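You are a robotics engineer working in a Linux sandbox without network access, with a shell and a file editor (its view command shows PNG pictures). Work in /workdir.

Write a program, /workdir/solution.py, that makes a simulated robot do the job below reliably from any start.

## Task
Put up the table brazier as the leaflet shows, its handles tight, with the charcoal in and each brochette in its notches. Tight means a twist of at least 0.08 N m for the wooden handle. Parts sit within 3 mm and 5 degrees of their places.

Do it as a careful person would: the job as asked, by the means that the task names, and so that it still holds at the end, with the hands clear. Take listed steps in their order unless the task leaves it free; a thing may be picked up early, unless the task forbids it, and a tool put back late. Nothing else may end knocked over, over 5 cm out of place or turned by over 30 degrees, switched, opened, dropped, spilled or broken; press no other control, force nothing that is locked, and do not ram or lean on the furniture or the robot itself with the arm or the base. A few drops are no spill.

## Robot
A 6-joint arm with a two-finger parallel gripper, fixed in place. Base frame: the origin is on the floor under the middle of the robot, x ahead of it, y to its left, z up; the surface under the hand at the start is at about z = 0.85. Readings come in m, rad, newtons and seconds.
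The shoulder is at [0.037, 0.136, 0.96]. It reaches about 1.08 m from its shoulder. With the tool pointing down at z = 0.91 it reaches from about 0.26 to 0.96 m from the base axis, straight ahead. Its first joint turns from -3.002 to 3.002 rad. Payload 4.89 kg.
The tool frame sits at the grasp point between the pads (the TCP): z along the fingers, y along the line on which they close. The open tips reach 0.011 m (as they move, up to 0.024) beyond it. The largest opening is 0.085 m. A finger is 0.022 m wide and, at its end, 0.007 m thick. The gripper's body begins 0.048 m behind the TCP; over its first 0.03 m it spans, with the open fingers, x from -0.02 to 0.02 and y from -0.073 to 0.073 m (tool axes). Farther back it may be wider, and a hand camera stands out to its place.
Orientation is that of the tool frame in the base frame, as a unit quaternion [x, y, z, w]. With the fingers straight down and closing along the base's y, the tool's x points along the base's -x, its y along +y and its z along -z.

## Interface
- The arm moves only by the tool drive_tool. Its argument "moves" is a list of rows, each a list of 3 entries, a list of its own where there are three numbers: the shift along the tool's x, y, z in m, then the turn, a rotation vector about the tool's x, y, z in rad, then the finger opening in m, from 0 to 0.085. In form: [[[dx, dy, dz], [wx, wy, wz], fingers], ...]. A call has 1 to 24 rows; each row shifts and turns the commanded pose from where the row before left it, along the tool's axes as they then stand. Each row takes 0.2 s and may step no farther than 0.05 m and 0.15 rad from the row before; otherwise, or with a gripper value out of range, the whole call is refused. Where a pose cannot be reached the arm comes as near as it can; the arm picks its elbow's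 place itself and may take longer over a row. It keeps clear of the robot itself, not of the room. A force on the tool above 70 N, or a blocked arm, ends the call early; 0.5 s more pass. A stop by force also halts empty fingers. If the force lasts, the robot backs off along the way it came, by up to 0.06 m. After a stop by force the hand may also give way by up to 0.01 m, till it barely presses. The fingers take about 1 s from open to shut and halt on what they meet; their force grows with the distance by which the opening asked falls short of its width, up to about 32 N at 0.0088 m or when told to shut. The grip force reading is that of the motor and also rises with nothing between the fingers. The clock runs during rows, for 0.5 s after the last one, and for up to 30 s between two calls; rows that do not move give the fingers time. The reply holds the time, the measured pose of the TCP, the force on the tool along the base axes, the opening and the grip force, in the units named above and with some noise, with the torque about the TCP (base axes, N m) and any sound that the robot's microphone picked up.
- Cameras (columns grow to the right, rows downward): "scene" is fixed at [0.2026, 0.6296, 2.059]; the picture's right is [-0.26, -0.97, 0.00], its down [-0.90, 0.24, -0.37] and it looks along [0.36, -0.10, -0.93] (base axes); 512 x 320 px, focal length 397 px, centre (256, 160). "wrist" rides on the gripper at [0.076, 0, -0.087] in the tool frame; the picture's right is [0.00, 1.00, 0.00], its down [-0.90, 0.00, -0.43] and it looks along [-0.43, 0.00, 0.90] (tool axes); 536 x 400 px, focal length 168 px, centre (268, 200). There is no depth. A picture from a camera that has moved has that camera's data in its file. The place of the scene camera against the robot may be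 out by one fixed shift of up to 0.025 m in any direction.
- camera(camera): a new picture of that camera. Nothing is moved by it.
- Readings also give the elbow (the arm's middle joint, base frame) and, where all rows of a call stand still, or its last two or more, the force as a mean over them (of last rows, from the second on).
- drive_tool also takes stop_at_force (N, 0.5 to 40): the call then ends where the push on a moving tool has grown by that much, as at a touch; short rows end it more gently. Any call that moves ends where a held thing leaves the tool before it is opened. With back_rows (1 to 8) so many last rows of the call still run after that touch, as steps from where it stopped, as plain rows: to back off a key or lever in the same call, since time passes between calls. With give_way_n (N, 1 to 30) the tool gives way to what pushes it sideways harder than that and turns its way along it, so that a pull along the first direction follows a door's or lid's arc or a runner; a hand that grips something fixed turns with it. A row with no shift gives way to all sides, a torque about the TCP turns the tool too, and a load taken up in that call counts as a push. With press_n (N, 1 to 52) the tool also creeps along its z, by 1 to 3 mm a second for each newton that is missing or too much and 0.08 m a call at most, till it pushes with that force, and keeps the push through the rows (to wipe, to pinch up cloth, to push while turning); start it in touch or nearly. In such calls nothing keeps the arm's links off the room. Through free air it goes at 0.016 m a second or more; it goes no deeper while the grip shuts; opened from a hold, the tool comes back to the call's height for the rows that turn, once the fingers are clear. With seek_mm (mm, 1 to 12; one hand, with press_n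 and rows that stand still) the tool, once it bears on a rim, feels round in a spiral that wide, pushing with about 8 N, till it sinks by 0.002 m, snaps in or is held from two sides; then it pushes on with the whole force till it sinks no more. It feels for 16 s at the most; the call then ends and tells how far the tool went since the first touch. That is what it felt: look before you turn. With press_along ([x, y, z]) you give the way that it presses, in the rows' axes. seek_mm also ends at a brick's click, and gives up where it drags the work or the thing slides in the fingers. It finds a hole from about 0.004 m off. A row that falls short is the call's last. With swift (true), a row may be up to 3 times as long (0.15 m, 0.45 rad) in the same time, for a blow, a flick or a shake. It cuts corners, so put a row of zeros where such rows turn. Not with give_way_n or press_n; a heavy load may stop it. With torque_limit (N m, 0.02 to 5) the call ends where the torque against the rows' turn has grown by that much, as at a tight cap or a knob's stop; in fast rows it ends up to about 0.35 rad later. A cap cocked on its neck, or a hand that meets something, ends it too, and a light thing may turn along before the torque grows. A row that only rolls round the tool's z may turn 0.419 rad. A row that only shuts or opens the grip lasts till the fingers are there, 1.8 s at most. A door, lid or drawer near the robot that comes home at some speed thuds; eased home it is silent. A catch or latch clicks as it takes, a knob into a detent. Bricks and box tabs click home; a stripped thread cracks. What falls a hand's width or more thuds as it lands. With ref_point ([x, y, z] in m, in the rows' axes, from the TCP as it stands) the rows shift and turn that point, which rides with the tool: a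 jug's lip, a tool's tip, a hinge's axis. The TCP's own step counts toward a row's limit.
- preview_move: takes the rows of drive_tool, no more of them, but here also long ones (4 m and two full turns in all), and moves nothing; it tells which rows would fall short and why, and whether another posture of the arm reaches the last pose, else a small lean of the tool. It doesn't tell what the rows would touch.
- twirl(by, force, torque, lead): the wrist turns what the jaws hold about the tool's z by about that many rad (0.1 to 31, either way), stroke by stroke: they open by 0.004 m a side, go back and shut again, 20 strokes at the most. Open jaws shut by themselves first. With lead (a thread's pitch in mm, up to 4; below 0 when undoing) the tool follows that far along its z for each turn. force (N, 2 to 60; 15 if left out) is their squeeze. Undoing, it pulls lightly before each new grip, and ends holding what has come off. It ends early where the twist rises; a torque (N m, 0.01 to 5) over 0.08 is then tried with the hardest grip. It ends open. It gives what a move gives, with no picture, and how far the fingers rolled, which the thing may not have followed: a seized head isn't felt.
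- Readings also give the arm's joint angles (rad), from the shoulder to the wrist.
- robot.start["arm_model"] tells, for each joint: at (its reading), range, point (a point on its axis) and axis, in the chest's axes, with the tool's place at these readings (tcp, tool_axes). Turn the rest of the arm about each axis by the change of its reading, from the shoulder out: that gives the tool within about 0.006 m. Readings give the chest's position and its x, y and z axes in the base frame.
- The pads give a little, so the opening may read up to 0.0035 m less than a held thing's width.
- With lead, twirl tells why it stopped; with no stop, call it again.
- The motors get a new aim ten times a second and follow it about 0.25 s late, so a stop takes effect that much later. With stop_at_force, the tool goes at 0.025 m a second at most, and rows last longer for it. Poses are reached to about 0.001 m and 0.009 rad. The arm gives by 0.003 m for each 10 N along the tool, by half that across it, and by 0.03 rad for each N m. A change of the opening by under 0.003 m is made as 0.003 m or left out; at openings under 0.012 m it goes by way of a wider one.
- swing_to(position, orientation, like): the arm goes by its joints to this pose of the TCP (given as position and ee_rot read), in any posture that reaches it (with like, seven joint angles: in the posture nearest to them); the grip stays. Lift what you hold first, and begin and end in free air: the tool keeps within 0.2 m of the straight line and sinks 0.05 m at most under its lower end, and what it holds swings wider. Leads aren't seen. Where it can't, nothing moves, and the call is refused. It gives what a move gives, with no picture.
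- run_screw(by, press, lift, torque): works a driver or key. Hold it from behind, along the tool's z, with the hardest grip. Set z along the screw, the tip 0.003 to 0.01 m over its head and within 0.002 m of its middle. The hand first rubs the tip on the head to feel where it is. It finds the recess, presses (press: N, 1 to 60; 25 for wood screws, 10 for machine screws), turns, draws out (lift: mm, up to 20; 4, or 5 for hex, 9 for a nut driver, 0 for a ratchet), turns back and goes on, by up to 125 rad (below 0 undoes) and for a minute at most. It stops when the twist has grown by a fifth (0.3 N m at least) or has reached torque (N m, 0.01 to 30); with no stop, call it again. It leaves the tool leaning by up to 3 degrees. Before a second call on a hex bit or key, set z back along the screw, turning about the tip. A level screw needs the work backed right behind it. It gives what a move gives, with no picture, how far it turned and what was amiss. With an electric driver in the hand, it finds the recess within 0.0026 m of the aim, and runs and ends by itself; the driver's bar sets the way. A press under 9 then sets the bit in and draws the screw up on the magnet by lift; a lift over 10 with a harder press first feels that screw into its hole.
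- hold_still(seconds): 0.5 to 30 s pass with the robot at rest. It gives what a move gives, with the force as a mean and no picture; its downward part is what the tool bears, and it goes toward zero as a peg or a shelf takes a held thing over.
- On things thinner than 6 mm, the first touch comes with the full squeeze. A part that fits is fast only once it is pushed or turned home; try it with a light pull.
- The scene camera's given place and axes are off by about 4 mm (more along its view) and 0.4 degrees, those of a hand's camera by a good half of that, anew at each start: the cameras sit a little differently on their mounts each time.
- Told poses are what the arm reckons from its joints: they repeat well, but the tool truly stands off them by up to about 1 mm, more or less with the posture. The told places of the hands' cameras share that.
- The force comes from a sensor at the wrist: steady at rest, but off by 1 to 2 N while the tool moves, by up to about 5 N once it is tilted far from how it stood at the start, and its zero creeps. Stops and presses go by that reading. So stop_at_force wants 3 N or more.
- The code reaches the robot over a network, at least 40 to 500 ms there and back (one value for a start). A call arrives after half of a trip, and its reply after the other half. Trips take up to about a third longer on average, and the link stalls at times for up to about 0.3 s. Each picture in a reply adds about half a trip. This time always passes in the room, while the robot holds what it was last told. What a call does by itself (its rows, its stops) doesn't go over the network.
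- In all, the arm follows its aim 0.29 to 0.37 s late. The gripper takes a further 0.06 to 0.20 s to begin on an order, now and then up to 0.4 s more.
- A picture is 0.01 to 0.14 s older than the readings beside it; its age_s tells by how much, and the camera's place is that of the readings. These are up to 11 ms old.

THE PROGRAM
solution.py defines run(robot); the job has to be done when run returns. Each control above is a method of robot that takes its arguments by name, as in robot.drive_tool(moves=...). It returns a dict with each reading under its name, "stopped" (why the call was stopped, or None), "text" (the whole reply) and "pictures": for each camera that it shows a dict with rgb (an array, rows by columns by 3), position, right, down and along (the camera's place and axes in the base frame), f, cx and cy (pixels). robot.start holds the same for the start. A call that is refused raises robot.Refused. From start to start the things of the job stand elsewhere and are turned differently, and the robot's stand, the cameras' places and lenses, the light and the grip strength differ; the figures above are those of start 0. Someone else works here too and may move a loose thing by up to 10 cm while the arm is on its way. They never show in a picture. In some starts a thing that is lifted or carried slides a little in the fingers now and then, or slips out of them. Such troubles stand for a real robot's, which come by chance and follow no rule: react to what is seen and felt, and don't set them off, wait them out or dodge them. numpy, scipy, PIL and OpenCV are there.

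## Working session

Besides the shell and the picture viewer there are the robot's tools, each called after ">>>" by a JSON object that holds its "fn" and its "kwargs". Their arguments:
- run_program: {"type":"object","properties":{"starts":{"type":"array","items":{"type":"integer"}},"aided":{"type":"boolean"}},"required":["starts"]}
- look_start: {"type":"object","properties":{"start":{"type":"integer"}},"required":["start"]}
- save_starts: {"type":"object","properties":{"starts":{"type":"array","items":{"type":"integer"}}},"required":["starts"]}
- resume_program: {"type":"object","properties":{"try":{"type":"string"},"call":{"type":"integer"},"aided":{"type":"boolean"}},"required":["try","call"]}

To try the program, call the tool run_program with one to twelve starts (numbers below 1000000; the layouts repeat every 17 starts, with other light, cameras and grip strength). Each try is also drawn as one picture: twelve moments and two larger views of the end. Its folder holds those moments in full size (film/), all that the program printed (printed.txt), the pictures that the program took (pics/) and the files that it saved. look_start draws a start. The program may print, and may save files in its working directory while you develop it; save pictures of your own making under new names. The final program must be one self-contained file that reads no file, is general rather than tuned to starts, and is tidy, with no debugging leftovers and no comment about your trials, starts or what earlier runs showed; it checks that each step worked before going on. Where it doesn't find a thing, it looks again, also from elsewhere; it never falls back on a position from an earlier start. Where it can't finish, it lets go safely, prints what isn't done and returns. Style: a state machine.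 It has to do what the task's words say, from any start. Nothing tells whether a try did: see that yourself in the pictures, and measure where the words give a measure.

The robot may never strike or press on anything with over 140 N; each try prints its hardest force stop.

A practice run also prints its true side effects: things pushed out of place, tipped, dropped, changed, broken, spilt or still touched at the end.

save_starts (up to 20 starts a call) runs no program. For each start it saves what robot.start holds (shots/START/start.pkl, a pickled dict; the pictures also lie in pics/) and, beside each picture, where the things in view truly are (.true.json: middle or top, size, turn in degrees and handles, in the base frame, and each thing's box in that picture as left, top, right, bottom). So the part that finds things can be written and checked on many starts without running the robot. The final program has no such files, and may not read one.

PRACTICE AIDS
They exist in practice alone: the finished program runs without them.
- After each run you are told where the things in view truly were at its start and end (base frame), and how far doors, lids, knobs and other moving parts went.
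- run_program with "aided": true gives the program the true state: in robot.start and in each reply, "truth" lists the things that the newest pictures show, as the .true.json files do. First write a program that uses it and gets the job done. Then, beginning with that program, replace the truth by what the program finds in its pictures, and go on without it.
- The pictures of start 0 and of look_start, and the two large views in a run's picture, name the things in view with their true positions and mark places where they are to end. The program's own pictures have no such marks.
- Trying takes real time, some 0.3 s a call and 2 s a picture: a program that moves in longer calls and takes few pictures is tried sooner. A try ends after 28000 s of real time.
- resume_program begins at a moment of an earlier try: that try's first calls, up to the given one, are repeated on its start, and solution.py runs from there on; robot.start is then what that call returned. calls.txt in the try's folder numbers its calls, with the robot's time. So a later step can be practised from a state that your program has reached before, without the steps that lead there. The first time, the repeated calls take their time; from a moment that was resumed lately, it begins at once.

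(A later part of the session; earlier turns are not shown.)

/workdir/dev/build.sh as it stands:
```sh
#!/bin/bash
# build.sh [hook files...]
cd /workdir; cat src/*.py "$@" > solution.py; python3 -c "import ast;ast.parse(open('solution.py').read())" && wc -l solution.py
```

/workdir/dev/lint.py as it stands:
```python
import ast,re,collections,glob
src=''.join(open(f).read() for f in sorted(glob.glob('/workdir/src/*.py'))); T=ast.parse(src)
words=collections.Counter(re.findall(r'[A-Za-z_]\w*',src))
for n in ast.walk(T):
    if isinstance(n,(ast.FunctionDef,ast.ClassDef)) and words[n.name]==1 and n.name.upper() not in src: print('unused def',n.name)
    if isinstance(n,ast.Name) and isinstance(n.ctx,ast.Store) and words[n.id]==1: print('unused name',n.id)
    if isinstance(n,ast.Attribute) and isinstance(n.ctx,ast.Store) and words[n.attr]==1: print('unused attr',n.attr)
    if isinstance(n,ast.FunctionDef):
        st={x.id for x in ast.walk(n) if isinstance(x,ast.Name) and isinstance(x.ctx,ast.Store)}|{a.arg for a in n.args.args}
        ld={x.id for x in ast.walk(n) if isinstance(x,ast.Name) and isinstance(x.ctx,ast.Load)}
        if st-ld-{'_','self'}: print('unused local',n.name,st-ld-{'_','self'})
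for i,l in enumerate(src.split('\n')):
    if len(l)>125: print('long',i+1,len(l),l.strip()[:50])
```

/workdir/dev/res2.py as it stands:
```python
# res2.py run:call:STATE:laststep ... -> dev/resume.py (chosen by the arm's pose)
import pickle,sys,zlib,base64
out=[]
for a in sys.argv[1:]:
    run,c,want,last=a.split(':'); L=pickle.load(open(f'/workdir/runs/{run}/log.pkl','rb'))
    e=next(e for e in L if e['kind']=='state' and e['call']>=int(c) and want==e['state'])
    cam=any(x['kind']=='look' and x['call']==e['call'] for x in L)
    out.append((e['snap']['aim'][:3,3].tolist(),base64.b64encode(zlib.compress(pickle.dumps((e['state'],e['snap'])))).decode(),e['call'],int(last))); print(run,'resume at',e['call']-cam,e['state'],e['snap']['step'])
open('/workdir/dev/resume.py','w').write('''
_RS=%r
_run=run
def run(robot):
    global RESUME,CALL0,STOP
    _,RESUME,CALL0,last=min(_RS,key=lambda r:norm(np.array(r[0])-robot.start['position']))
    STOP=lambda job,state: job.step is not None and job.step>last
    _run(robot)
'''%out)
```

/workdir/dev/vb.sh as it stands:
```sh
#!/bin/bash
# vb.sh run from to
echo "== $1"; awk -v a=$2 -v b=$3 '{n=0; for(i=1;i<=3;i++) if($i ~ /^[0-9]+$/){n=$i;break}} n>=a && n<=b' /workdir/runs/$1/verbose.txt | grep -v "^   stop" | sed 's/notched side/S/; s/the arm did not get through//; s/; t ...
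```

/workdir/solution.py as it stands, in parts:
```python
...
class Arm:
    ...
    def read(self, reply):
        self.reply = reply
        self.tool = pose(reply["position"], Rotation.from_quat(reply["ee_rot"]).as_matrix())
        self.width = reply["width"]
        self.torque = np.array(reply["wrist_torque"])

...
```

```bash
cd /workdir && bash dev/vb.sh 040_start1041 235 330; python3 dev/res2.py 040_start1010:762:RECOVER:17 && dev/build.sh dev/hook.py dev/resume.py
```

```text
== 040_start1041
!! 243 EXAMINE the briquette is not where it was
257 step 7 briquette [-53.4 146.4  10.6] tilt 0 merit 0.65 plan 3.9 lean 0 final 1 err [0.6 0.4 0.6] t0 t 1042
   held 265 [-0.1  0.6 -0.1] [-0. -0.] sup 0.67 w 26.4 f 8 err [0.6 0.  0.4] t0
   held 269 [0.2 0.1 0.1] [-0.  0.] sup 0.65 w 26.4 f 8 err [-0.1 -0.4  0.2] t0
   lower 272 h 4.3 drift [ 0.2  0.4 -0.1] off [0.2 0.5]
   back 273 aside -0.0 [ 11. -21.   0.] [ 15. -11.  -4.] [ 11. -21.   0.]
   held 274 [0.2 0.4 0.1] [-0.  0.] sup 0.56 w 26.4 f 8 err [-0.3 -0.2  0. ] t6
   lower 278 h 2.3 drift [ 0.4  0.6 -0.1] off [0.8 0.4]
   back 279 aside -0.0 [ 13. -20.   1.] [ 6. -7. -2.] [ 13. -20.   1.]
   held 280 [0.1 0.3 0.1] [-0.  0.] sup 0.52 w 26.4 f 8 err [-0.8 -0.2  0.2] t12
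   lower 284 h 2.3 drift [0. 0. 0.] off [0.8 0.4]
   back 285 aside 0.0 [  0. -21.  -2.] [  9. -26.  -2.] [  0. -21.  -2.]
   held 286 [0.1 0.2 0.1] [-0.  0.] sup 0.53 w 26.4 f 9 err [-0.2  0.3 -0. ] t13
   lower 290 h 2.5 drift [ 0.7  1.  -0.1] off [-0.1 -0.3]
   back 291 aside 0.0 [11. -9. -1.] [ 10. -22.  -1.] [11. -9. -1.]
!! 291 SET the briquette does not go into its place
   held 293 [0.1 0.  0.1] [0. 0.] sup 0.38 w 26.4 f 8 err [-0.6  0.4 -0.1] t13
   held 296 [0.1 0.5 0.1] [-0.  0.] sup 0.46 w 26.4 f 8 err [ 0.  -0.5 -0. ] t13
   lower 303 h 1.7 drift [0. 0. 0.] off [-0.2  0.5]
309 step 7 briquette [-170.6  120.6   -1.4] tilt 0 merit 0.79 plan 0.7 lean 0 final 1 err [-2.3 -2.1  0.2] t0 t 1161
   held 318 [ 0.1  0.1 -1.3] [0. 0.] sup 0.65 w 26.4 f 10 err [-2.5 -2.1 -1.1] t0
   held 321 [-0.   0.3 -0. ] [-0.  0.] sup 0.58 w 26.4 f 10 err [-2.5 -2.5  0.6] t1
   lower 325 h 0.1 drift [-0.2 -0.3 -0. ] off [-0.4 -0.7]
040_start1010 resume at 762 RECOVER 17
2221 solution.py
```

>>> {"fn": "resume_program", "kwargs": {"try": "040_start1010", "call": 762, "aided": true}}

```text
start 1010: the program ran to its end; ended at 2099 s after 60 calls; force stops 0; side effects: none; picture: runs/041_start1010/film.png
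truly, at the start (base frame, m): brazier frame middle [0.692, 0.365, 0.898], turned -90.0 degrees; ash pan middle [0.661, 0.836, 0.87], turned 146.0 degrees; fire grate middle [0.692, 0.665, 0.873], turned 0.0 degrees; charcoal briquette middle [0.598, 0.195, 0.872], turned 69.0 degrees; charcoal briquette middle [0.529, 0.449, 0.86], turned -4.0 degrees; charcoal briquette middle [0.557, 0.393, 0.865], turned -123.0 degrees; charcoal briquette middle [0.526, 0.314, 0.86], turned -80.0 degrees; charcoal briquette middle [0.605, 0.336, 0.872], turned 85.0 degrees; charcoal briquette middle [0.545, 0.241, 0.86], turned 56.0 degrees; end plate middle [0.624, 0.572, 0.892], turned 0.0 degrees; notched side middle [0.793, 0.485, 0.892], turned -90.0 degrees; end plate middle [0.624, 0.156, 0.892], turned 0.0 degrees; notched side middle [0.793, 0.245, 0.892], turned -90.0 degrees; kefta brochette middle [0.715, 0.113, 0.878], turned -90.0 degrees; chicken brochette middle [0.715, 0.035, 0.878], turned -90.0 degrees; pepper brochette middle [0.716, -0.043, 0.878], turned -90.0 degrees
truly, at the end (base frame, m): brazier frame middle [0.692, 0.365, 0.898], turned -90.0 degrees; ash pan middle [0.692, 0.365, 0.9], turned 90.0 degrees; fire grate middle [0.692, 0.364, 0.919], turned 90.0 degrees; charcoal briquette middle [0.669, 0.296, 0.922], turned -10.0 degrees; charcoal briquette middle [0.714, 0.434, 0.922], turned 36.0 degrees; charcoal briquette middle [0.668, 0.432, 0.922], turned -98.0 degrees; charcoal briquette middle [0.716, 0.365, 0.922], turned -93.0 degrees; charcoal briquette middle [0.716, 0.296, 0.922], turned 87.0 degrees; charcoal briquette middle [0.669, 0.365, 0.922], turned 57.0 degrees; end plate middle [0.691, 0.48, 0.922], turned 0.0 degrees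; notched side middle [0.643, 0.367, 0.922], turned -90.0 degrees; end plate middle [0.692, 0.25, 0.922], turned 0.0 degrees; notched side middle [0.743, 0.364, 0.922], turned -90.0 degrees; kefta brochette middle [0.671, 0.28, 0.947], turned -91.0 degrees; chicken brochette middle [0.67, 0.315, 0.947], turned -91.0 degrees; pepper brochette middle [0.669, 0.382, 0.947], turned 90.0 degrees
764 step 17 CARRY the pepper brochette has swung round in the fingers
785 step 17 EXAMINE the pepper brochette is not where it was
end 822 undone [18, 19] t 255
```

```bash
cd /workdir && cat runs/041_start1010/verbose.txt | cut -c1-170; dev/build.sh && python3 dev/lint.py; python3 -c "
import ast;ast.parse(open('solution.py').read())"; grep -n -i -E "truth|pickle|open\(|debug|trial|start [0-9]" solution.py; rm -rf v/src042; cp -r src v/src042; cp solution.py v/solution042.py; sed -n 1,30p solution.py
```

```text
   held 764 [16.5  0.2 23.7] [  -0.  -109.8] sup 0.55 w 12.5 f 12 err [ 8.6 -1.3 -6.7] t110
!! 764 CARRY the pepper brochette has swung round in the fingers
   held 766 [-0.  -0.2  0. ] [-0. -0.] sup 0.56 w 12.5 f 12 err [ 8.6 -1.5 -6.7] t110
   held 769 [-0.  -0.2 -0. ] [-0. -0.] sup 0.54 w 12.5 f 12 err [ 7.1  0.2 -8.3] t100
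   lower 773 h -1.3 drift [0. 0. 0.] off [0.1 0.7]
!! 785 EXAMINE the pepper brochette is not where it was
798 step 17 pepper brochette [-144.1 -240.6    2.2] tilt 97 merit 0.58 plan 5.6 lean 11 final 1 err [ 1.3  0.2 -0.8] t105 t 162
   held 805 [ 0.1  0.1 -0.1] [-0.  0.] sup 0.47 w 12.5 f 14 err [ 1.4  0.2 -0.6] t105
   held 809 [-0.  -0.4 -0. ] [0. 0.] sup 0.58 w 12.5 f 14 err [-0.3 -0.3  1.2] t98
   lower 816 h -0.8 drift [ 0.2 -0.  -0.1] off [-0.7 -0.3]
   check 822 [-1.2  0.4  0.1] 0.2   true [-0.4  0.  -0.3] 107
2126 solution.py
unused def run
"""Puts up the table brazier: pan, grate, charcoal, end plates, sides, handles, brochettes.

Every part has a small solid model. Its edges are fitted to pictures of the hand camera:
on the table before it is taken, in the fingers before it is set down, and in its place
afterwards. Grasps and paths are chosen against a height map of all that has been seen.
Lengths are in metres, but the solids of the models are written in millimetres.
"""
import collections
import dataclasses
import enum
import functools
import itertools
import math

import cv2
import numpy as np
from scipy.linalg import block_diag
from scipy.spatial import ConvexHull
from scipy.spatial.transform import Rotation

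MM = 0.001
DEG = math.pi / 180
EX, EY, EZ = np.eye(3)
AROUND = np.array([[EX], [-EX], [EY], [-EY]])
HOME = np.eye(4)


# ---------------------------------------------------------------- poses (4 x 4 matrices)

def norm(vectors):
```

>>> {"fn": "run_program", "kwargs": {"starts": [96,97,98,99,100,101,102,103,104,105,106,107]}}

```text
start 96: the program ran to its end; ended at 2000 s after 694 calls; force stops 0; side effects: none; picture: runs/042_start96/film.png
truly, at the start (base frame, m): brazier frame middle [0.592, 0.315, 0.898], turned -90.0 degrees; ash pan middle [0.592, 0.73, 0.87], turned 0.0 degrees; fire grate middle [0.592, 0.615, 0.873], turned 0.0 degrees; charcoal briquette middle [0.448, 0.488, 0.864], turned -95.0 degrees; charcoal briquette middle [0.437, 0.403, 0.86], turned 7.0 degrees; charcoal briquette middle [0.492, 0.345, 0.872], turned -90.0 degrees; charcoal briquette middle [0.477, 0.296, 0.872], turned -171.0 degrees; charcoal briquette middle [0.409, 0.26, 0.86], turned -61.0 degrees; charcoal briquette middle [0.409, 0.173, 0.86], turned -29.0 degrees; end plate middle [0.524, 0.522, 0.892], turned 0.0 degrees; notched side middle [0.693, 0.435, 0.892], turned -90.0 degrees; end plate middle [0.524, 0.106, 0.892], turned 0.0 degrees; notched side middle [0.693, 0.195, 0.892], turned -90.0 degrees; kefta brochette middle [0.615, 0.063, 0.878], turned -90.0 degrees; chicken brochette middle [0.615, -0.015, 0.878], turned -90.0 degrees; pepper brochette middle [0.615, -0.093, 0.878], turned -90.0 degrees
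truly, at the end (base frame, m): brazier frame middle [0.592, 0.315, 0.898], turned -90.0 degrees; ash pan middle [0.593, 0.314, 0.9], turned 90.0 degrees; fire grate middle [0.592, 0.315, 0.919], turned 90.0 degrees; charcoal briquette middle [0.567, 0.383, 0.922], turned 41.0 degrees; charcoal briquette middle [0.615, 0.383, 0.922], turned 24.0 degrees; charcoal briquette middle [0.615, 0.315, 0.922], turned -118.0 degrees; charcoal briquette middle [0.616, 0.247, 0.922], turned 158.0 degrees; charcoal briquette middle [0.568, 0.246, 0.922], turned -66.0 degrees; charcoal briquette middle [0.569, 0.315, 0.922], turned -31.0 degrees; end plate middle [0.593, 0.43, 0.922], turned 0.0 degrees; notched side middle [0.541, 0.314, 0.922], turned -90.0 degrees; end plate middle [0.591, 0.201, 0.922], turned 0.0 degrees; notched side middle [0.642, 0.315, 0.922], turned -90.0 degrees; kefta brochette middle [0.57, 0.229, 0.947], turned -90.0 degrees; chicken brochette middle [0.569, 0.264, 0.947], turned -90.0 degrees; pepper brochette middle [0.57, 0.298, 0.947], turned -90.0 degrees
the brazier is put up

start 97: the program ran to its end; ended at 1990 s after 707 calls; force stops 0; side effects: none; picture: runs/042_start97/film.png
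truly, at the start (base frame, m): brazier frame middle [0.692, 0.365, 0.898], turned -90.0 degrees; ash pan middle [0.666, 0.831, 0.87], turned 12.0 degrees; fire grate middle [0.692, 0.665, 0.873], turned 0.0 degrees; charcoal briquette middle [0.592, 0.515, 0.872], turned -90.0 degrees; charcoal briquette middle [0.543, 0.478, 0.86], turned -41.0 degrees; charcoal briquette middle [0.592, 0.299, 0.872], turned 126.0 degrees; charcoal briquette middle [0.545, 0.36, 0.86], turned -126.0 degrees; charcoal briquette middle [0.507, 0.298, 0.86], turned 110.0 degrees; charcoal briquette middle [0.527, 0.219, 0.86], turned 30.0 degrees; end plate middle [0.624, 0.572, 0.892], turned 0.0 degrees; notched side middle [0.793, 0.485, 0.892], turned -90.0 degrees; end plate middle [0.624, 0.156, 0.892], turned 0.0 degrees; notched side middle [0.793, 0.245, 0.892], turned -90.0 degrees; kefta brochette middle [0.715, 0.113, 0.878], turned -90.0 degrees; chicken brochette middle [0.715, 0.035, 0.878], turned -90.0 degrees; pepper brochette middle [0.716, -0.043, 0.878], turned -90.0 degrees
truly, at the end (base frame, m): brazier frame middle [0.692, 0.365, 0.898], turned -90.0 degrees; ash pan middle [0.692, 0.366, 0.9], turned 90.0 degrees; fire grate middle [0.693, 0.365, 0.919], turned 90.0 degrees; charcoal briquette middle [0.715, 0.434, 0.922], turned -168.0 degrees; charcoal briquette middle [0.668, 0.433, 0.922], turned -55.0 degrees; charcoal briquette middle [0.716, 0.298, 0.922], turned 137.0 degrees; charcoal briquette middle [0.716, 0.365, 0.922], turned -121.0 degrees; charcoal briquette middle [0.669, 0.366, 0.922], turned 96.0 degrees; charcoal briquette middle [0.669, 0.297, 0.922], turned 32.0 degrees; end plate middle [0.692, 0.481, 0.922], turned 0.0 degrees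; notched side middle [0.742, 0.365, 0.922], turned -90.0 degrees; end plate middle [0.692, 0.249, 0.922], turned 0.0 degrees; notched side middle [0.641, 0.366, 0.922], turned -90.0 degrees; kefta brochette middle [0.67, 0.28, 0.947], turned -90.0 degrees; chicken brochette middle [0.67, 0.314, 0.947], turned -90.0 degrees; pepper brochette middle [0.67, 0.347, 0.947], turned -90.0 degrees
examine: the briquette is not where it was
the brazier is put up

start 98: the program ran to its end; ended at 2218 s after 832 calls; force stops 0; side effects: none; picture: runs/042_start98/film.png
truly, at the start (base frame, m): brazier frame middle [0.742, 0.365, 0.898], turned -90.0 degrees; ash pan middle [0.703, 0.84, 0.869], turned -39.0 degrees; fire grate middle [0.742, 0.665, 0.873], turned 0.0 degrees; charcoal briquette middle [0.642, 0.515, 0.872], turned -90.0 degrees; charcoal briquette middle [0.567, 0.446, 0.86], turned 108.0 degrees; charcoal briquette middle [0.544, 0.375, 0.86], turned 159.0 degrees; charcoal briquette middle [0.553, 0.3, 0.86], turned 108.0 degrees; charcoal briquette middle [0.598, 0.38, 0.86], turned 36.0 degrees; charcoal briquette middle [0.629, 0.28, 0.872], turned 24.0 degrees; end plate middle [0.674, 0.572, 0.892], turned 0.0 degrees; notched side middle [0.843, 0.485, 0.892], turned -90.0 degrees; end plate middle [0.674, 0.156, 0.892], turned 0.0 degrees; notched side middle [0.843, 0.245, 0.892], turned -90.0 degrees; kefta brochette middle [0.765, 0.113, 0.878], turned -90.0 degrees; chicken brochette middle [0.765, 0.035, 0.878], turned -90.0 degrees; pepper brochette middle [0.766, -0.043, 0.878], turned -90.0 degrees
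truly, at the end (base frame, m): brazier frame middle [0.742, 0.365, 0.898], turned -90.0 degrees; ash pan middle [0.743, 0.366, 0.9], turned -90.0 degrees; fire grate middle [0.741, 0.365, 0.919], turned 90.0 degrees; charcoal briquette middle [0.764, 0.433, 0.922], turned -180.0 degrees; charcoal briquette middle [0.718, 0.366, 0.922], turned 76.0 degrees; charcoal briquette middle [0.717, 0.434, 0.922], turned 171.0 degrees; charcoal briquette middle [0.718, 0.297, 0.922], turned 103.0 degrees; charcoal briquette middle [0.765, 0.365, 0.922], turned 37.0 degrees; charcoal briquette middle [0.765, 0.298, 0.922], turned 28.0 degrees; end plate middle [0.742, 0.481, 0.922], turned 0.0 degrees; notched side middle [0.692, 0.364, 0.922], turned -90.0 degrees; end plate middle [0.742, 0.249, 0.922], turned 0.0 degrees; notched side middle [0.791, 0.366, 0.922], turned -90.0 degrees; kefta brochette middle [0.72, 0.28, 0.947], turned -90.0 degrees; chicken brochette middle [0.72, 0.315, 0.947], turned -90.0 degrees; pepper brochette middle [0.72, 0.349, 0.947], turned -90.0 degrees
check: the grate is off its place by 1.2 mm and 0.2 degrees
pick: the arm did not get through (stopped in row 7: the held thing left the tool; the commanded pose is now the measured one)
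carry: the arm did not get through (stopped in row 5: the held thing left the tool; the commanded pose is now the measured one)
examine: the handle is not where it was
the brazier is put up

start 99: the program ran to its end; ended at 1789 s after 663 calls; force stops 0; side effects: none; picture: runs/042_start99/film.png
truly, at the start (base frame, m): brazier frame middle [0.592, 0.315, 0.898], turned -90.0 degrees; ash pan middle [0.592, 0.73, 0.87], turned 0.0 degrees; fire grate middle [0.592, 0.615, 0.873], turned 0.0 degrees; charcoal briquette middle [0.492, 0.465, 0.872], turned -90.0 degrees; charcoal briquette middle [0.399, 0.422, 0.86], turned -154.0 degrees; charcoal briquette middle [0.44, 0.324, 0.86], turned -163.0 degrees; charcoal briquette middle [0.397, 0.267, 0.86], turned 138.0 degrees; charcoal briquette middle [0.507, 0.299, 0.872], turned -100.0 degrees; charcoal briquette middle [0.489, 0.206, 0.872], turned -163.0 degrees; end plate middle [0.524, 0.522, 0.892], turned 0.0 degrees; notched side middle [0.693, 0.435, 0.892], turned -90.0 degrees; end plate middle [0.524, 0.106, 0.892], turned 0.0 degrees; notched side middle [0.693, 0.195, 0.892], turned -90.0 degrees; kefta brochette middle [0.615, 0.063, 0.878], turned -90.0 degrees; chicken brochette middle [0.616, -0.015, 0.878], turned -90.0 degrees; pepper brochette middle [0.616, -0.093, 0.878], turned -90.0 degrees
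truly, at the end (base frame, m): brazier frame middle [0.592, 0.315, 0.898], turned -90.0 degrees; ash pan middle [0.592, 0.315, 0.9], turned 90.0 degrees; fire grate middle [0.592, 0.315, 0.919], turned 90.0 degrees; charcoal briquette middle [0.616, 0.383, 0.922], turned -168.0 degrees; charcoal briquette middle [0.569, 0.383, 0.922], turned -157.0 degrees; charcoal briquette middle [0.569, 0.247, 0.922], turned -153.0 degrees; charcoal briquette middle [0.569, 0.315, 0.922], turned 110.0 degrees; charcoal briquette middle [0.616, 0.248, 0.922], turned -84.0 degrees; charcoal briquette middle [0.616, 0.314, 0.922], turned -177.0 degrees; end plate middle [0.592, 0.431, 0.922], turned 0.0 degrees; notched side middle [0.542, 0.315, 0.922], turned -90.0 degrees; end plate middle [0.592, 0.2, 0.922], turned 0.0 degrees; notched side middle [0.642, 0.316, 0.922], turned -90.0 degrees; kefta brochette middle [0.57, 0.23, 0.947], turned -90.0 degrees; chicken brochette middle [0.569, 0.264, 0.947], turned -90.0 degrees; pepper brochette middle [0.569, 0.299, 0.947], turned -90.0 degrees
the brazier is put up

start 100: the program ran to its end; ended at 2172 s after 840 calls; force stops 0; side effects: none; picture: runs/042_start100/film.png
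truly, at the start (base frame, m): brazier frame middle [0.642, 0.415, 0.898], turned -90.0 degrees; ash pan middle [0.561, 0.888, 0.869], turned 179.0 degrees; fire grate middle [0.642, 0.715, 0.873], turned 0.0 degrees; charcoal briquette middle [0.538, 0.577, 0.872], turned -93.0 degrees; charcoal briquette middle [0.489, 0.462, 0.86], turned -61.0 degrees; charcoal briquette middle [0.478, 0.375, 0.86], turned -35.0 degrees; charcoal briquette middle [0.536, 0.331, 0.872], turned 45.0 degrees; charcoal briquette middle [0.456, 0.269, 0.86], turned 28.0 degrees; charcoal briquette middle [0.542, 0.265, 0.872], turned -90.0 degrees; end plate middle [0.574, 0.622, 0.892], turned 0.0 degrees; notched side middle [0.743, 0.535, 0.892], turned -90.0 degrees; end plate middle [0.574, 0.206, 0.892], turned 0.0 degrees; notched side middle [0.743, 0.295, 0.892], turned -90.0 degrees; kefta brochette middle [0.665, 0.163, 0.878], turned -90.0 degrees; chicken brochette middle [0.665, 0.085, 0.878], turned -90.0 degrees; pepper brochette middle [0.665, 0.007, 0.878], turned -90.0 degrees
truly, at the end (base frame, m): brazier frame middle [0.642, 0.415, 0.898], turned -90.0 degrees; ash pan middle [0.642, 0.414, 0.9], turned 90.0 degrees; fire grate middle [0.641, 0.415, 0.919], turned 90.0 degrees; charcoal briquette middle [0.665, 0.483, 0.922], turned -140.0 degrees; charcoal briquette middle [0.666, 0.416, 0.922], turned -65.0 degrees; charcoal briquette middle [0.617, 0.415, 0.922], turned -59.0 degrees; charcoal briquette middle [0.664, 0.347, 0.922], turned 45.0 degrees; charcoal briquette middle [0.618, 0.483, 0.922], turned 39.0 degrees; charcoal briquette middle [0.619, 0.347, 0.922], turned -131.0 degrees; end plate middle [0.643, 0.53, 0.922], turned 0.0 degrees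; notched side middle [0.693, 0.414, 0.922], turned -90.0 degrees; end plate middle [0.642, 0.299, 0.922], turned 0.0 degrees; notched side middle [0.592, 0.415, 0.922], turned -90.0 degrees; kefta brochette middle [0.621, 0.329, 0.947], turned -90.0 degrees; chicken brochette middle [0.62, 0.363, 0.947], turned -90.0 degrees; pepper brochette middle [0.619, 0.398, 0.947], turned -90.0 degrees
carry: the arm did not get through (stopped in row 13: the held thing left the tool; the commanded pose is now the measured one)
carry: the arm did not get through (stopped in row 12: the held thing left the tool; the commanded pose is now the measured one)
carry: the arm did not get through (stopped in row 5: the held thing left the tool; the commanded pose is now the measured one)
carry: the arm did not get through (stopped in row 6: the held thing left the tool; the commanded pose is now the measured one)
set: the handle is not in the fingers
carry: the arm did not get through (stopped in row 7: the held thing left the tool; the commanded pose is now the measured one)
the brazier is put up

start 101: the program ran to its end; ended at 1786 s after 657 calls; force stops 0; side effects: none; picture: runs/042_start101/film.png
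truly, at the start (base frame, m): brazier frame middle [0.742, 0.365, 0.898], turned -90.0 degrees; ash pan middle [0.721, 0.844, 0.869], turned 50.0 degrees; fire grate middle [0.742, 0.665, 0.873], turned 0.0 degrees; charcoal briquette middle [0.642, 0.515, 0.872], turned -90.0 degrees; charcoal briquette middle [0.648, 0.469, 0.872], turned -97.0 degrees; charcoal briquette middle [0.574, 0.252, 0.86], turned 67.0 degrees; charcoal briquette middle [0.636, 0.391, 0.872], turned 141.0 degrees; charcoal briquette middle [0.581, 0.343, 0.86], turned 97.0 degrees; charcoal briquette middle [0.631, 0.278, 0.872], turned -91.0 degrees; end plate middle [0.674, 0.572, 0.892], turned 0.0 degrees; notched side middle [0.843, 0.485, 0.892], turned -90.0 degrees; end plate middle [0.674, 0.156, 0.892], turned 0.0 degrees; notched side middle [0.843, 0.245, 0.892], turned -90.0 degrees; kefta brochette middle [0.765, 0.113, 0.878], turned -90.0 degrees; chicken brochette middle [0.765, 0.035, 0.878], turned -90.0 degrees; pepper brochette middle [0.766, -0.043, 0.878], turned -90.0 degrees
truly, at the end (base frame, m): brazier frame middle [0.742, 0.365, 0.898], turned -90.0 degrees; ash pan middle [0.743, 0.364, 0.9], turned 90.0 degrees; fire grate middle [0.742, 0.365, 0.919], turned 90.0 degrees; charcoal briquette middle [0.718, 0.365, 0.922], turned 164.0 degrees; charcoal briquette middle [0.766, 0.433, 0.922], turned -50.0 degrees; charcoal briquette middle [0.718, 0.433, 0.922], turned 87.0 degrees; charcoal briquette middle [0.765, 0.365, 0.922], turned 120.0 degrees; charcoal briquette middle [0.719, 0.296, 0.922], turned 95.0 degrees; charcoal briquette middle [0.765, 0.297, 0.922], turned -94.0 degrees; end plate middle [0.741, 0.481, 0.922], turned 0.0 degrees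; notched side middle [0.692, 0.365, 0.922], turned -90.0 degrees; end plate middle [0.741, 0.25, 0.922], turned 0.0 degrees; notched side middle [0.793, 0.366, 0.922], turned -90.0 degrees; kefta brochette middle [0.721, 0.281, 0.947], turned -90.0 degrees; chicken brochette middle [0.72, 0.314, 0.947], turned -90.0 degrees; pepper brochette middle [0.72, 0.347, 0.947], turned -90.0 degrees
the brazier is put up

start 102: the program ran to its end; ended at 1668 s after 666 calls; force stops 0; side effects: none; picture: runs/042_start102/film.png
truly, at the start (base frame, m): brazier frame middle [0.642, 0.365, 0.898], turned -90.0 degrees; ash pan middle [0.581, 0.821, 0.87], turned -162.0 degrees; fire grate middle [0.642, 0.665, 0.873], turned 0.0 degrees; charcoal briquette middle [0.528, 0.518, 0.872], turned 165.0 degrees; charcoal briquette middle [0.504, 0.455, 0.86], turned -61.0 degrees; charcoal briquette middle [0.462, 0.309, 0.86], turned 17.0 degrees; charcoal briquette middle [0.494, 0.256, 0.86], turned -150.0 degrees; charcoal briquette middle [0.557, 0.348, 0.872], turned 170.0 degrees; charcoal briquette middle [0.447, 0.36, 0.86], turned 160.0 degrees; end plate middle [0.574, 0.572, 0.892], turned 0.0 degrees; notched side middle [0.743, 0.485, 0.892], turned -90.0 degrees; end plate middle [0.574, 0.156, 0.892], turned 0.0 degrees; notched side middle [0.743, 0.245, 0.892], turned -90.0 degrees; kefta brochette middle [0.665, 0.113, 0.878], turned -90.0 degrees; chicken brochette middle [0.665, 0.035, 0.878], turned -90.0 degrees; pepper brochette middle [0.665, -0.043, 0.878], turned -90.0 degrees
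truly, at the end (base frame, m): brazier frame middle [0.642, 0.365, 0.898], turned -90.0 degrees; ash pan middle [0.642, 0.365, 0.9], turned -90.0 degrees; fire grate middle [0.642, 0.365, 0.919], turned 90.0 degrees; charcoal briquette middle [0.664, 0.434, 0.922], turned 107.0 degrees; charcoal briquette middle [0.666, 0.365, 0.922], turned -63.0 degrees; charcoal briquette middle [0.618, 0.366, 0.922], turned -54.0 degrees; charcoal briquette middle [0.619, 0.297, 0.922], turned -136.0 degrees; charcoal briquette middle [0.666, 0.297, 0.922], turned -174.0 degrees; charcoal briquette middle [0.617, 0.434, 0.922], turned 164.0 degrees; end plate middle [0.642, 0.479, 0.922], turned 0.0 degrees; notched side middle [0.593, 0.364, 0.922], turned -90.0 degrees; end plate middle [0.642, 0.249, 0.922], turned 0.0 degrees; notched side middle [0.693, 0.365, 0.922], turned -90.0 degrees; kefta brochette middle [0.62, 0.279, 0.947], turned -90.0 degrees; chicken brochette middle [0.62, 0.314, 0.947], turned -90.0 degrees; pepper brochette middle [0.619, 0.348, 0.947], turned -90.0 degrees
the brazier is put up

start 103: the program ran to its end; ended at 1796 s after 674 calls; force stops 0; side effects: none; picture: runs/042_start103/film.png
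truly, at the start (base frame, m): brazier frame middle [0.642, 0.365, 0.898], turned -90.0 degrees; ash pan middle [0.585, 0.86, 0.868], turned 36.0 degrees; fire grate middle [0.592, 0.673, 0.873], turned 19.0 degrees; charcoal briquette middle [0.776, 0.417, 0.866], turned 170.0 degrees; charcoal briquette middle [0.477, 0.468, 0.86], turned -135.0 degrees; charcoal briquette middle [0.483, 0.294, 0.86], turned -95.0 degrees; charcoal briquette middle [0.551, 0.381, 0.872], turned 127.0 degrees; charcoal briquette middle [0.542, 0.275, 0.872], turned -90.0 degrees; charcoal briquette middle [0.507, 0.212, 0.865], turned -77.0 degrees; end plate middle [0.574, 0.572, 0.892], turned 0.0 degrees; notched side middle [0.743, 0.485, 0.892], turned -90.0 degrees; end plate middle [0.574, 0.156, 0.892], turned 0.0 degrees; notched side middle [0.743, 0.245, 0.892], turned -90.0 degrees; kefta brochette middle [0.665, 0.113, 0.878], turned -90.0 degrees; chicken brochette middle [0.665, 0.035, 0.878], turned -90.0 degrees; pepper brochette middle [0.665, -0.043, 0.878], turned -90.0 degrees
truly, at the end (base frame, m): brazier frame middle [0.642, 0.365, 0.898], turned -90.0 degrees; ash pan middle [0.642, 0.364, 0.9], turned 90.0 degrees; fire grate middle [0.642, 0.365, 0.919], turned 90.0 degrees; charcoal briquette middle [0.619, 0.364, 0.922], turned 175.0 degrees; charcoal briquette middle [0.665, 0.433, 0.922], turned -137.0 degrees; charcoal briquette middle [0.618, 0.297, 0.922], turned -97.0 degrees; charcoal briquette middle [0.665, 0.365, 0.922], turned 118.0 degrees; charcoal briquette middle [0.666, 0.297, 0.922], turned -88.0 degrees; charcoal briquette middle [0.619, 0.434, 0.922], turned -46.0 degrees; end plate middle [0.642, 0.48, 0.922], turned 0.0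 degrees; notched side middle [0.591, 0.365, 0.922], turned -90.0 degrees; end plate middle [0.641, 0.249, 0.922], turned 0.0 degrees; notched side middle [0.691, 0.365, 0.922], turned -90.0 degrees; kefta brochette middle [0.62, 0.28, 0.947], turned -90.0 degrees; chicken brochette middle [0.62, 0.314, 0.947], turned -90.0 degrees; pepper brochette middle [0.619, 0.347, 0.947], turned -90.0 degrees
the brazier is put up

start 104: the program ran to its end; ended at 2030 s after 759 calls; force stops 0; side effects: none; picture: runs/042_start104/film.png
truly, at the start (base frame, m): brazier frame middle [0.692, 0.415, 0.898], turned -90.0 degrees; ash pan middle [0.613, 0.887, 0.87], turned 114.0 degrees; fire grate middle [0.692, 0.715, 0.873], turned 0.0 degrees; charcoal briquette middle [0.555, 0.572, 0.864], turned 89.0 degrees; charcoal briquette middle [0.542, 0.456, 0.86], turned -28.0 degrees; charcoal briquette middle [0.498, 0.309, 0.86], turned -178.0 degrees; charcoal briquette middle [0.505, 0.354, 0.86], turned -14.0 degrees; charcoal briquette middle [0.578, 0.288, 0.872], turned 122.0 degrees; charcoal briquette middle [0.54, 0.399, 0.86], turned -173.0 degrees; end plate middle [0.624, 0.622, 0.892], turned 0.0 degrees; notched side middle [0.793, 0.535, 0.892], turned -90.0 degrees; end plate middle [0.624, 0.206, 0.892], turned 0.0 degrees; notched side middle [0.793, 0.295, 0.892], turned -90.0 degrees; kefta brochette middle [0.715, 0.163, 0.878], turned -90.0 degrees; chicken brochette middle [0.715, 0.085, 0.878], turned -90.0 degrees; pepper brochette middle [0.715, 0.007, 0.878], turned -90.0 degrees
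truly, at the end (base frame, m): brazier frame middle [0.692, 0.415, 0.898], turned -90.0 degrees; ash pan middle [0.692, 0.415, 0.9], turned 90.0 degrees; fire grate middle [0.692, 0.414, 0.919], turned 90.0 degrees; charcoal briquette middle [0.669, 0.483, 0.922], turned -30.0 degrees; charcoal briquette middle [0.716, 0.483, 0.922], turned -34.0 degrees; charcoal briquette middle [0.668, 0.415, 0.922], turned 155.0 degrees; charcoal briquette middle [0.668, 0.346, 0.922], turned -61.0 degrees; charcoal briquette middle [0.715, 0.347, 0.922], turned 136.0 degrees; charcoal briquette middle [0.716, 0.414, 0.922], turned 167.0 degrees; end plate middle [0.692, 0.531, 0.922], turned 0.0 degrees; notched side middle [0.641, 0.415, 0.922], turned -90.0 degrees; end plate middle [0.692, 0.299, 0.922], turned 0.0 degrees; notched side middle [0.743, 0.415, 0.922], turned -90.0 degrees; kefta brochette middle [0.671, 0.33, 0.947], turned -90.0 degrees; chicken brochette middle [0.67, 0.364, 0.947], turned -90.0 degrees; pepper brochette middle [0.671, 0.398, 0.947], turned -90.0 degrees
pick: the ash pan has been moved
check: the grate is off its place by 1.4 mm and 0.1 degrees
examine: the briquette is not where it was
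the brazier is put up

start 105: the program ran to its end; ended at 1734 s after 669 calls; force stops 0; side effects: none; picture: runs/042_start105/film.png
truly, at the start (base frame, m): brazier frame middle [0.742, 0.365, 0.898], turned -90.0 degrees; ash pan middle [0.671, 0.777, 0.87], turned 174.0 degrees; fire grate middle [0.742, 0.665, 0.873], turned 0.0 degrees; charcoal briquette middle [0.595, 0.531, 0.864], turned 89.0 degrees; charcoal briquette middle [0.572, 0.437, 0.86], turned 60.0 degrees; charcoal briquette middle [0.552, 0.314, 0.86], turned -15.0 degrees; charcoal briquette middle [0.581, 0.251, 0.86], turned 102.0 degrees; charcoal briquette middle [0.648, 0.368, 0.872], turned 141.0 degrees; charcoal briquette middle [0.591, 0.386, 0.86], turned -142.0 degrees; end plate middle [0.674, 0.572, 0.892], turned 0.0 degrees; notched side middle [0.843, 0.485, 0.892], turned -90.0 degrees; end plate middle [0.674, 0.156, 0.892], turned 0.0 degrees; notched side middle [0.843, 0.245, 0.892], turned -90.0 degrees; kefta brochette middle [0.765, 0.113, 0.878], turned -90.0 degrees; chicken brochette middle [0.765, 0.035, 0.878], turned -90.0 degrees; pepper brochette middle [0.765, -0.043, 0.878], turned -90.0 degrees
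truly, at the end (base frame, m): brazier frame middle [0.742, 0.365, 0.898], turned -90.0 degrees; ash pan middle [0.741, 0.364, 0.9], turned 90.0 degrees; fire grate middle [0.742, 0.365, 0.919], turned 90.0 degrees; charcoal briquette middle [0.719, 0.433, 0.922], turned -13.0 degrees; charcoal briquette middle [0.765, 0.433, 0.922], turned 46.0 degrees; charcoal briquette middle [0.718, 0.365, 0.922], turned -37.0 degrees; charcoal briquette middle [0.719, 0.296, 0.922], turned 105.0 degrees; charcoal briquette middle [0.766, 0.297, 0.922], turned 127.0 degrees; charcoal briquette middle [0.766, 0.364, 0.922], turned -130.0 degrees; end plate middle [0.742, 0.48, 0.922], turned 0.0 degrees; notched side middle [0.692, 0.365, 0.922], turned -90.0 degrees; end plate middle [0.742, 0.249, 0.922], turned 0.0 degrees; notched side middle [0.792, 0.365, 0.922], turned -90.0 degrees; kefta brochette middle [0.72, 0.279, 0.947], turned -90.0 degrees; chicken brochette middle [0.72, 0.314, 0.947], turned -90.0 degrees; pepper brochette middle [0.72, 0.347, 0.947], turned -90.0 degrees
the brazier is put up

start 106: the program ran to its end; ended at 2077 s after 836 calls; force stops 0; side effects: none; picture: runs/042_start106/film.png
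truly, at the start (base frame, m): brazier frame middle [0.792, 0.365, 0.898], turned -90.0 degrees; ash pan middle [0.734, 0.83, 0.87], turned -167.0 degrees; fire grate middle [0.702, 0.674, 0.873], turned 7.0 degrees; charcoal briquette middle [0.691, 0.529, 0.872], turned 95.0 degrees; charcoal briquette middle [0.653, 0.465, 0.864], turned 90.0 degrees; charcoal briquette middle [0.657, 0.395, 0.865], turned 145.0 degrees; charcoal briquette middle [0.704, 0.213, 0.872], turned 32.0 degrees; charcoal briquette middle [0.598, 0.231, 0.86], turned -160.0 degrees; charcoal briquette middle [0.637, 0.289, 0.86], turned 131.0 degrees; end plate middle [0.724, 0.572, 0.892], turned 0.0 degrees; notched side middle [0.893, 0.485, 0.892], turned -90.0 degrees; end plate middle [0.724, 0.156, 0.892], turned 0.0 degrees; notched side middle [0.893, 0.245, 0.892], turned -90.0 degrees; kefta brochette middle [0.815, 0.113, 0.878], turned -90.0 degrees; chicken brochette middle [0.815, 0.035, 0.878], turned -90.0 degrees; pepper brochette middle [0.816, -0.043, 0.878], turned -90.0 degrees
truly, at the end (base frame, m): brazier frame middle [0.791, 0.365, 0.898], turned -90.0 degrees; ash pan middle [0.791, 0.365, 0.9], turned 90.0 degrees; fire grate middle [0.792, 0.365, 0.919], turned 90.0 degrees; charcoal briquette middle [0.816, 0.432, 0.922], turned 35.0 degrees; charcoal briquette middle [0.768, 0.433, 0.922], turned 17.0 degrees; charcoal briquette middle [0.815, 0.365, 0.922], turned 143.0 degrees; charcoal briquette middle [0.815, 0.297, 0.922], turned -20.0 degrees; charcoal briquette middle [0.768, 0.365, 0.922], turned -165.0 degrees; charcoal briquette middle [0.768, 0.297, 0.922], turned 133.0 degrees; end plate middle [0.792, 0.481, 0.922], turned 0.0 degrees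; notched side middle [0.741, 0.366, 0.922], turned -90.0 degrees; end plate middle [0.791, 0.249, 0.922], turned 0.0 degrees; notched side middle [0.842, 0.365, 0.922], turned -90.0 degrees; kefta brochette middle [0.77, 0.28, 0.947], turned -90.0 degrees; chicken brochette middle [0.77, 0.313, 0.947], turned -90.0 degrees; pepper brochette middle [0.769, 0.347, 0.947], turned -90.0 degrees
carry: the arm did not get through (stopped in row 8: the held thing left the tool; the commanded pose is now the measured one)
carry: the arm did not get through (stopped in row 9: the held thing left the tool; the commanded pose is now the measured one)
carry: the arm did not get through (stopped in row 5: the held thing left the tool; the commanded pose is now the measured one)
carry: the arm did not get through (stopped in row 7: the held thing left the tool; the commanded pose is now the measured one)
check: the pepper brochette is off its place by 1.8 mm and 0.2 degrees
the brazier is put up

start 107: the program ran to its end; ended at 1897 s after 727 calls; force stops 0; side effects: none; picture: runs/042_start107/film.png
truly, at the start (base frame, m): brazier frame middle [0.692, 0.315, 0.898], turned -90.0 degrees; ash pan middle [0.675, 0.816, 0.867], turned 26.0 degrees; fire grate middle [0.692, 0.615, 0.873], turned 0.0 degrees; charcoal briquette middle [0.588, 0.481, 0.872], turned 72.0 degrees; charcoal briquette middle [0.592, 0.405, 0.872], turned -90.0 degrees; charcoal briquette middle [0.514, 0.305, 0.86], turned 84.0 degrees; charcoal briquette middle [0.513, 0.172, 0.86], turned -46.0 degrees; charcoal briquette middle [0.551, 0.181, 0.864], turned -88.0 degrees; charcoal briquette middle [0.604, 0.335, 0.872], turned -18.0 degrees; end plate middle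 [0.624, 0.522, 0.892], turned 0.0 degrees; notched side middle [0.793, 0.435, 0.892], turned -90.0 degrees; end plate middle [0.624, 0.106, 0.892], turned 0.0 degrees; notched side middle [0.793, 0.195, 0.892], turned -90.0 degrees; kefta brochette middle [0.715, 0.063, 0.878], turned -90.0 degrees; chicken brochette middle [0.715, -0.015, 0.878], turned -90.0 degrees; pepper brochette middle [0.715, -0.093, 0.878], turned -90.0 degrees
truly, at the end (base frame, m): brazier frame middle [0.692, 0.315, 0.898], turned -90.0 degrees; ash pan middle [0.692, 0.313, 0.9], turned 90.0 degrees; fire grate middle [0.692, 0.315, 0.919], turned 90.0 degrees; charcoal briquette middle [0.715, 0.383, 0.922], turned 10.0 degrees; charcoal briquette middle [0.716, 0.316, 0.922], turned -93.0 degrees; charcoal briquette middle [0.668, 0.248, 0.922], turned 64.0 degrees; charcoal briquette middle [0.668, 0.315, 0.922], turned -49.0 degrees; charcoal briquette middle [0.668, 0.382, 0.922], turned 58.0 degrees; charcoal briquette middle [0.715, 0.248, 0.922], turned -7.0 degrees; end plate middle [0.691, 0.431, 0.922], turned 0.0 degrees; notched side middle [0.642, 0.315, 0.922], turned -90.0 degrees; end plate middle [0.692, 0.2, 0.922], turned 0.0 degrees; notched side middle [0.742, 0.315, 0.922], turned -90.0 degrees; kefta brochette middle [0.669, 0.23, 0.947], turned -90.0 degrees; chicken brochette middle [0.671, 0.264, 0.947], turned -90.0 degrees; pepper brochette middle [0.67, 0.298, 0.947], turned -90.0 degrees
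examine: the briquette is not where it was
carry: the arm did not get through (stopped in row 5: the held thing left the tool; the commanded pose is now the measured one)
the brazier is put up
```

```bash
cd /workdir && cmp solution.py v/solution042.py && ls runs/042_start96 runs/042_start96/film && ls runs/042_start96/pics | tail -5 && python3 -c "
from PIL import Image
print(Image.open('runs/042_start96/film.png').size)
import glob
for f in sorted(glob.glob('runs/042_start96/film/*')): print(f,Image.open(f).size)"; cat dev/clean.py; grep -c twirl runs/042_start*/calls.txt
```

```text
runs/042_start96:
calls.txt
film
film.png
pics
printed.txt
solution.py

runs/042_start96/film:
00_0s.png
01_38s.png
02_74s.png
03_172s.png
04_278s.png
05_439s.png
06_607s.png
07_840s.png
08_1055s.png
09_1349s.png
10_1649s.png
11_2000s.png
750_wrist.png
752_wrist.json
752_wrist.png
754_wrist.json
754_wrist.png
(1280, 1000)
runs/042_start96/film/00_0s.png (640, 400)
runs/042_start96/film/01_38s.png (640, 400)
runs/042_start96/film/02_74s.png (640, 400)
runs/042_start96/film/03_172s.png (640, 400)
runs/042_start96/film/04_278s.png (640, 400)
runs/042_start96/film/05_439s.png (640, 400)
runs/042_start96/film/06_607s.png (640, 400)
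runs/042_start96/film/07_840s.png (640, 400)
runs/042_start96/film/08_1055s.png (640, 400)
runs/042_start96/film/09_1349s.png (640, 400)
runs/042_start96/film/10_1649s.png (640, 400)
runs/042_start96/film/11_2000s.png (640, 400)
exec(open('/workdir/dev/lib.py').read())
def cleanviews(run,width=0.036):
    fs=sorted(glob.glob(f'/workdir/runs/{run}/pics/*.png'),key=lambda f:int(f.split('/')[-1].split('_')[0])); fs=[f for f in fs if '/000_' not in f]
    calls=[int(l.split()[0]) for l in open(f'/workdir/runs/{run}/calls.txt') if 'camera' in l]
    out={}
    for c,f in zip(calls,fs):
        if 'scene' in f: continue
        j=json.load(open(f.replace('.png','.json'))); j['rgb']=np.array(Image.open(f).convert('RGB')); out[c]=j
    return out
def mk(j,corr=HOME,width=0.036):
    v=View(j,corr); v.gripper=Thing(hand(width,False),v.told@inverse(CAMERA_MOUNT)); return v
def calibrated(P,F):
    ks=list(P)[:7]; vs=[mk(P[k],HOME,.085) for k in ks]
    F=fit(FRAME,F,vs,(),belief(10,(0.02,0.02,3)),recalibrate=True); rise=.892-F[2,3]
    for v in vs: v.camera=v.camera@inverse(CAMERA_MOUNT)@shift(z=-rise)@CAMERA_MOUNT
    F=fit(FRAME,raised(F,rise),vs,(),belief((10,10,.05),(.02,.02,3)),recalibrate=True)
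    corr=inverse(vs[0].told)@vs[0].camera; st=Site(raised(F,-FRAME_HEIGHT)); st.surveys=1
    st.take_white([mk(P[k],corr,.085) for k in list(P)[7:17]])
    return st,corr
runs/042_start100/calls.txt:2
runs/042_start101/calls.txt:2
runs/042_start102/calls.txt:2
runs/042_start103/calls.txt:2
runs/042_start104/calls.txt:2
runs/042_start105/calls.txt:2
runs/042_start106/calls.txt:2
runs/042_start107/calls.txt:2
runs/042_start96/calls.txt:2
runs/042_start97/calls.txt:2
runs/042_start98/calls.txt:2
runs/042_start99/calls.txt:2
```

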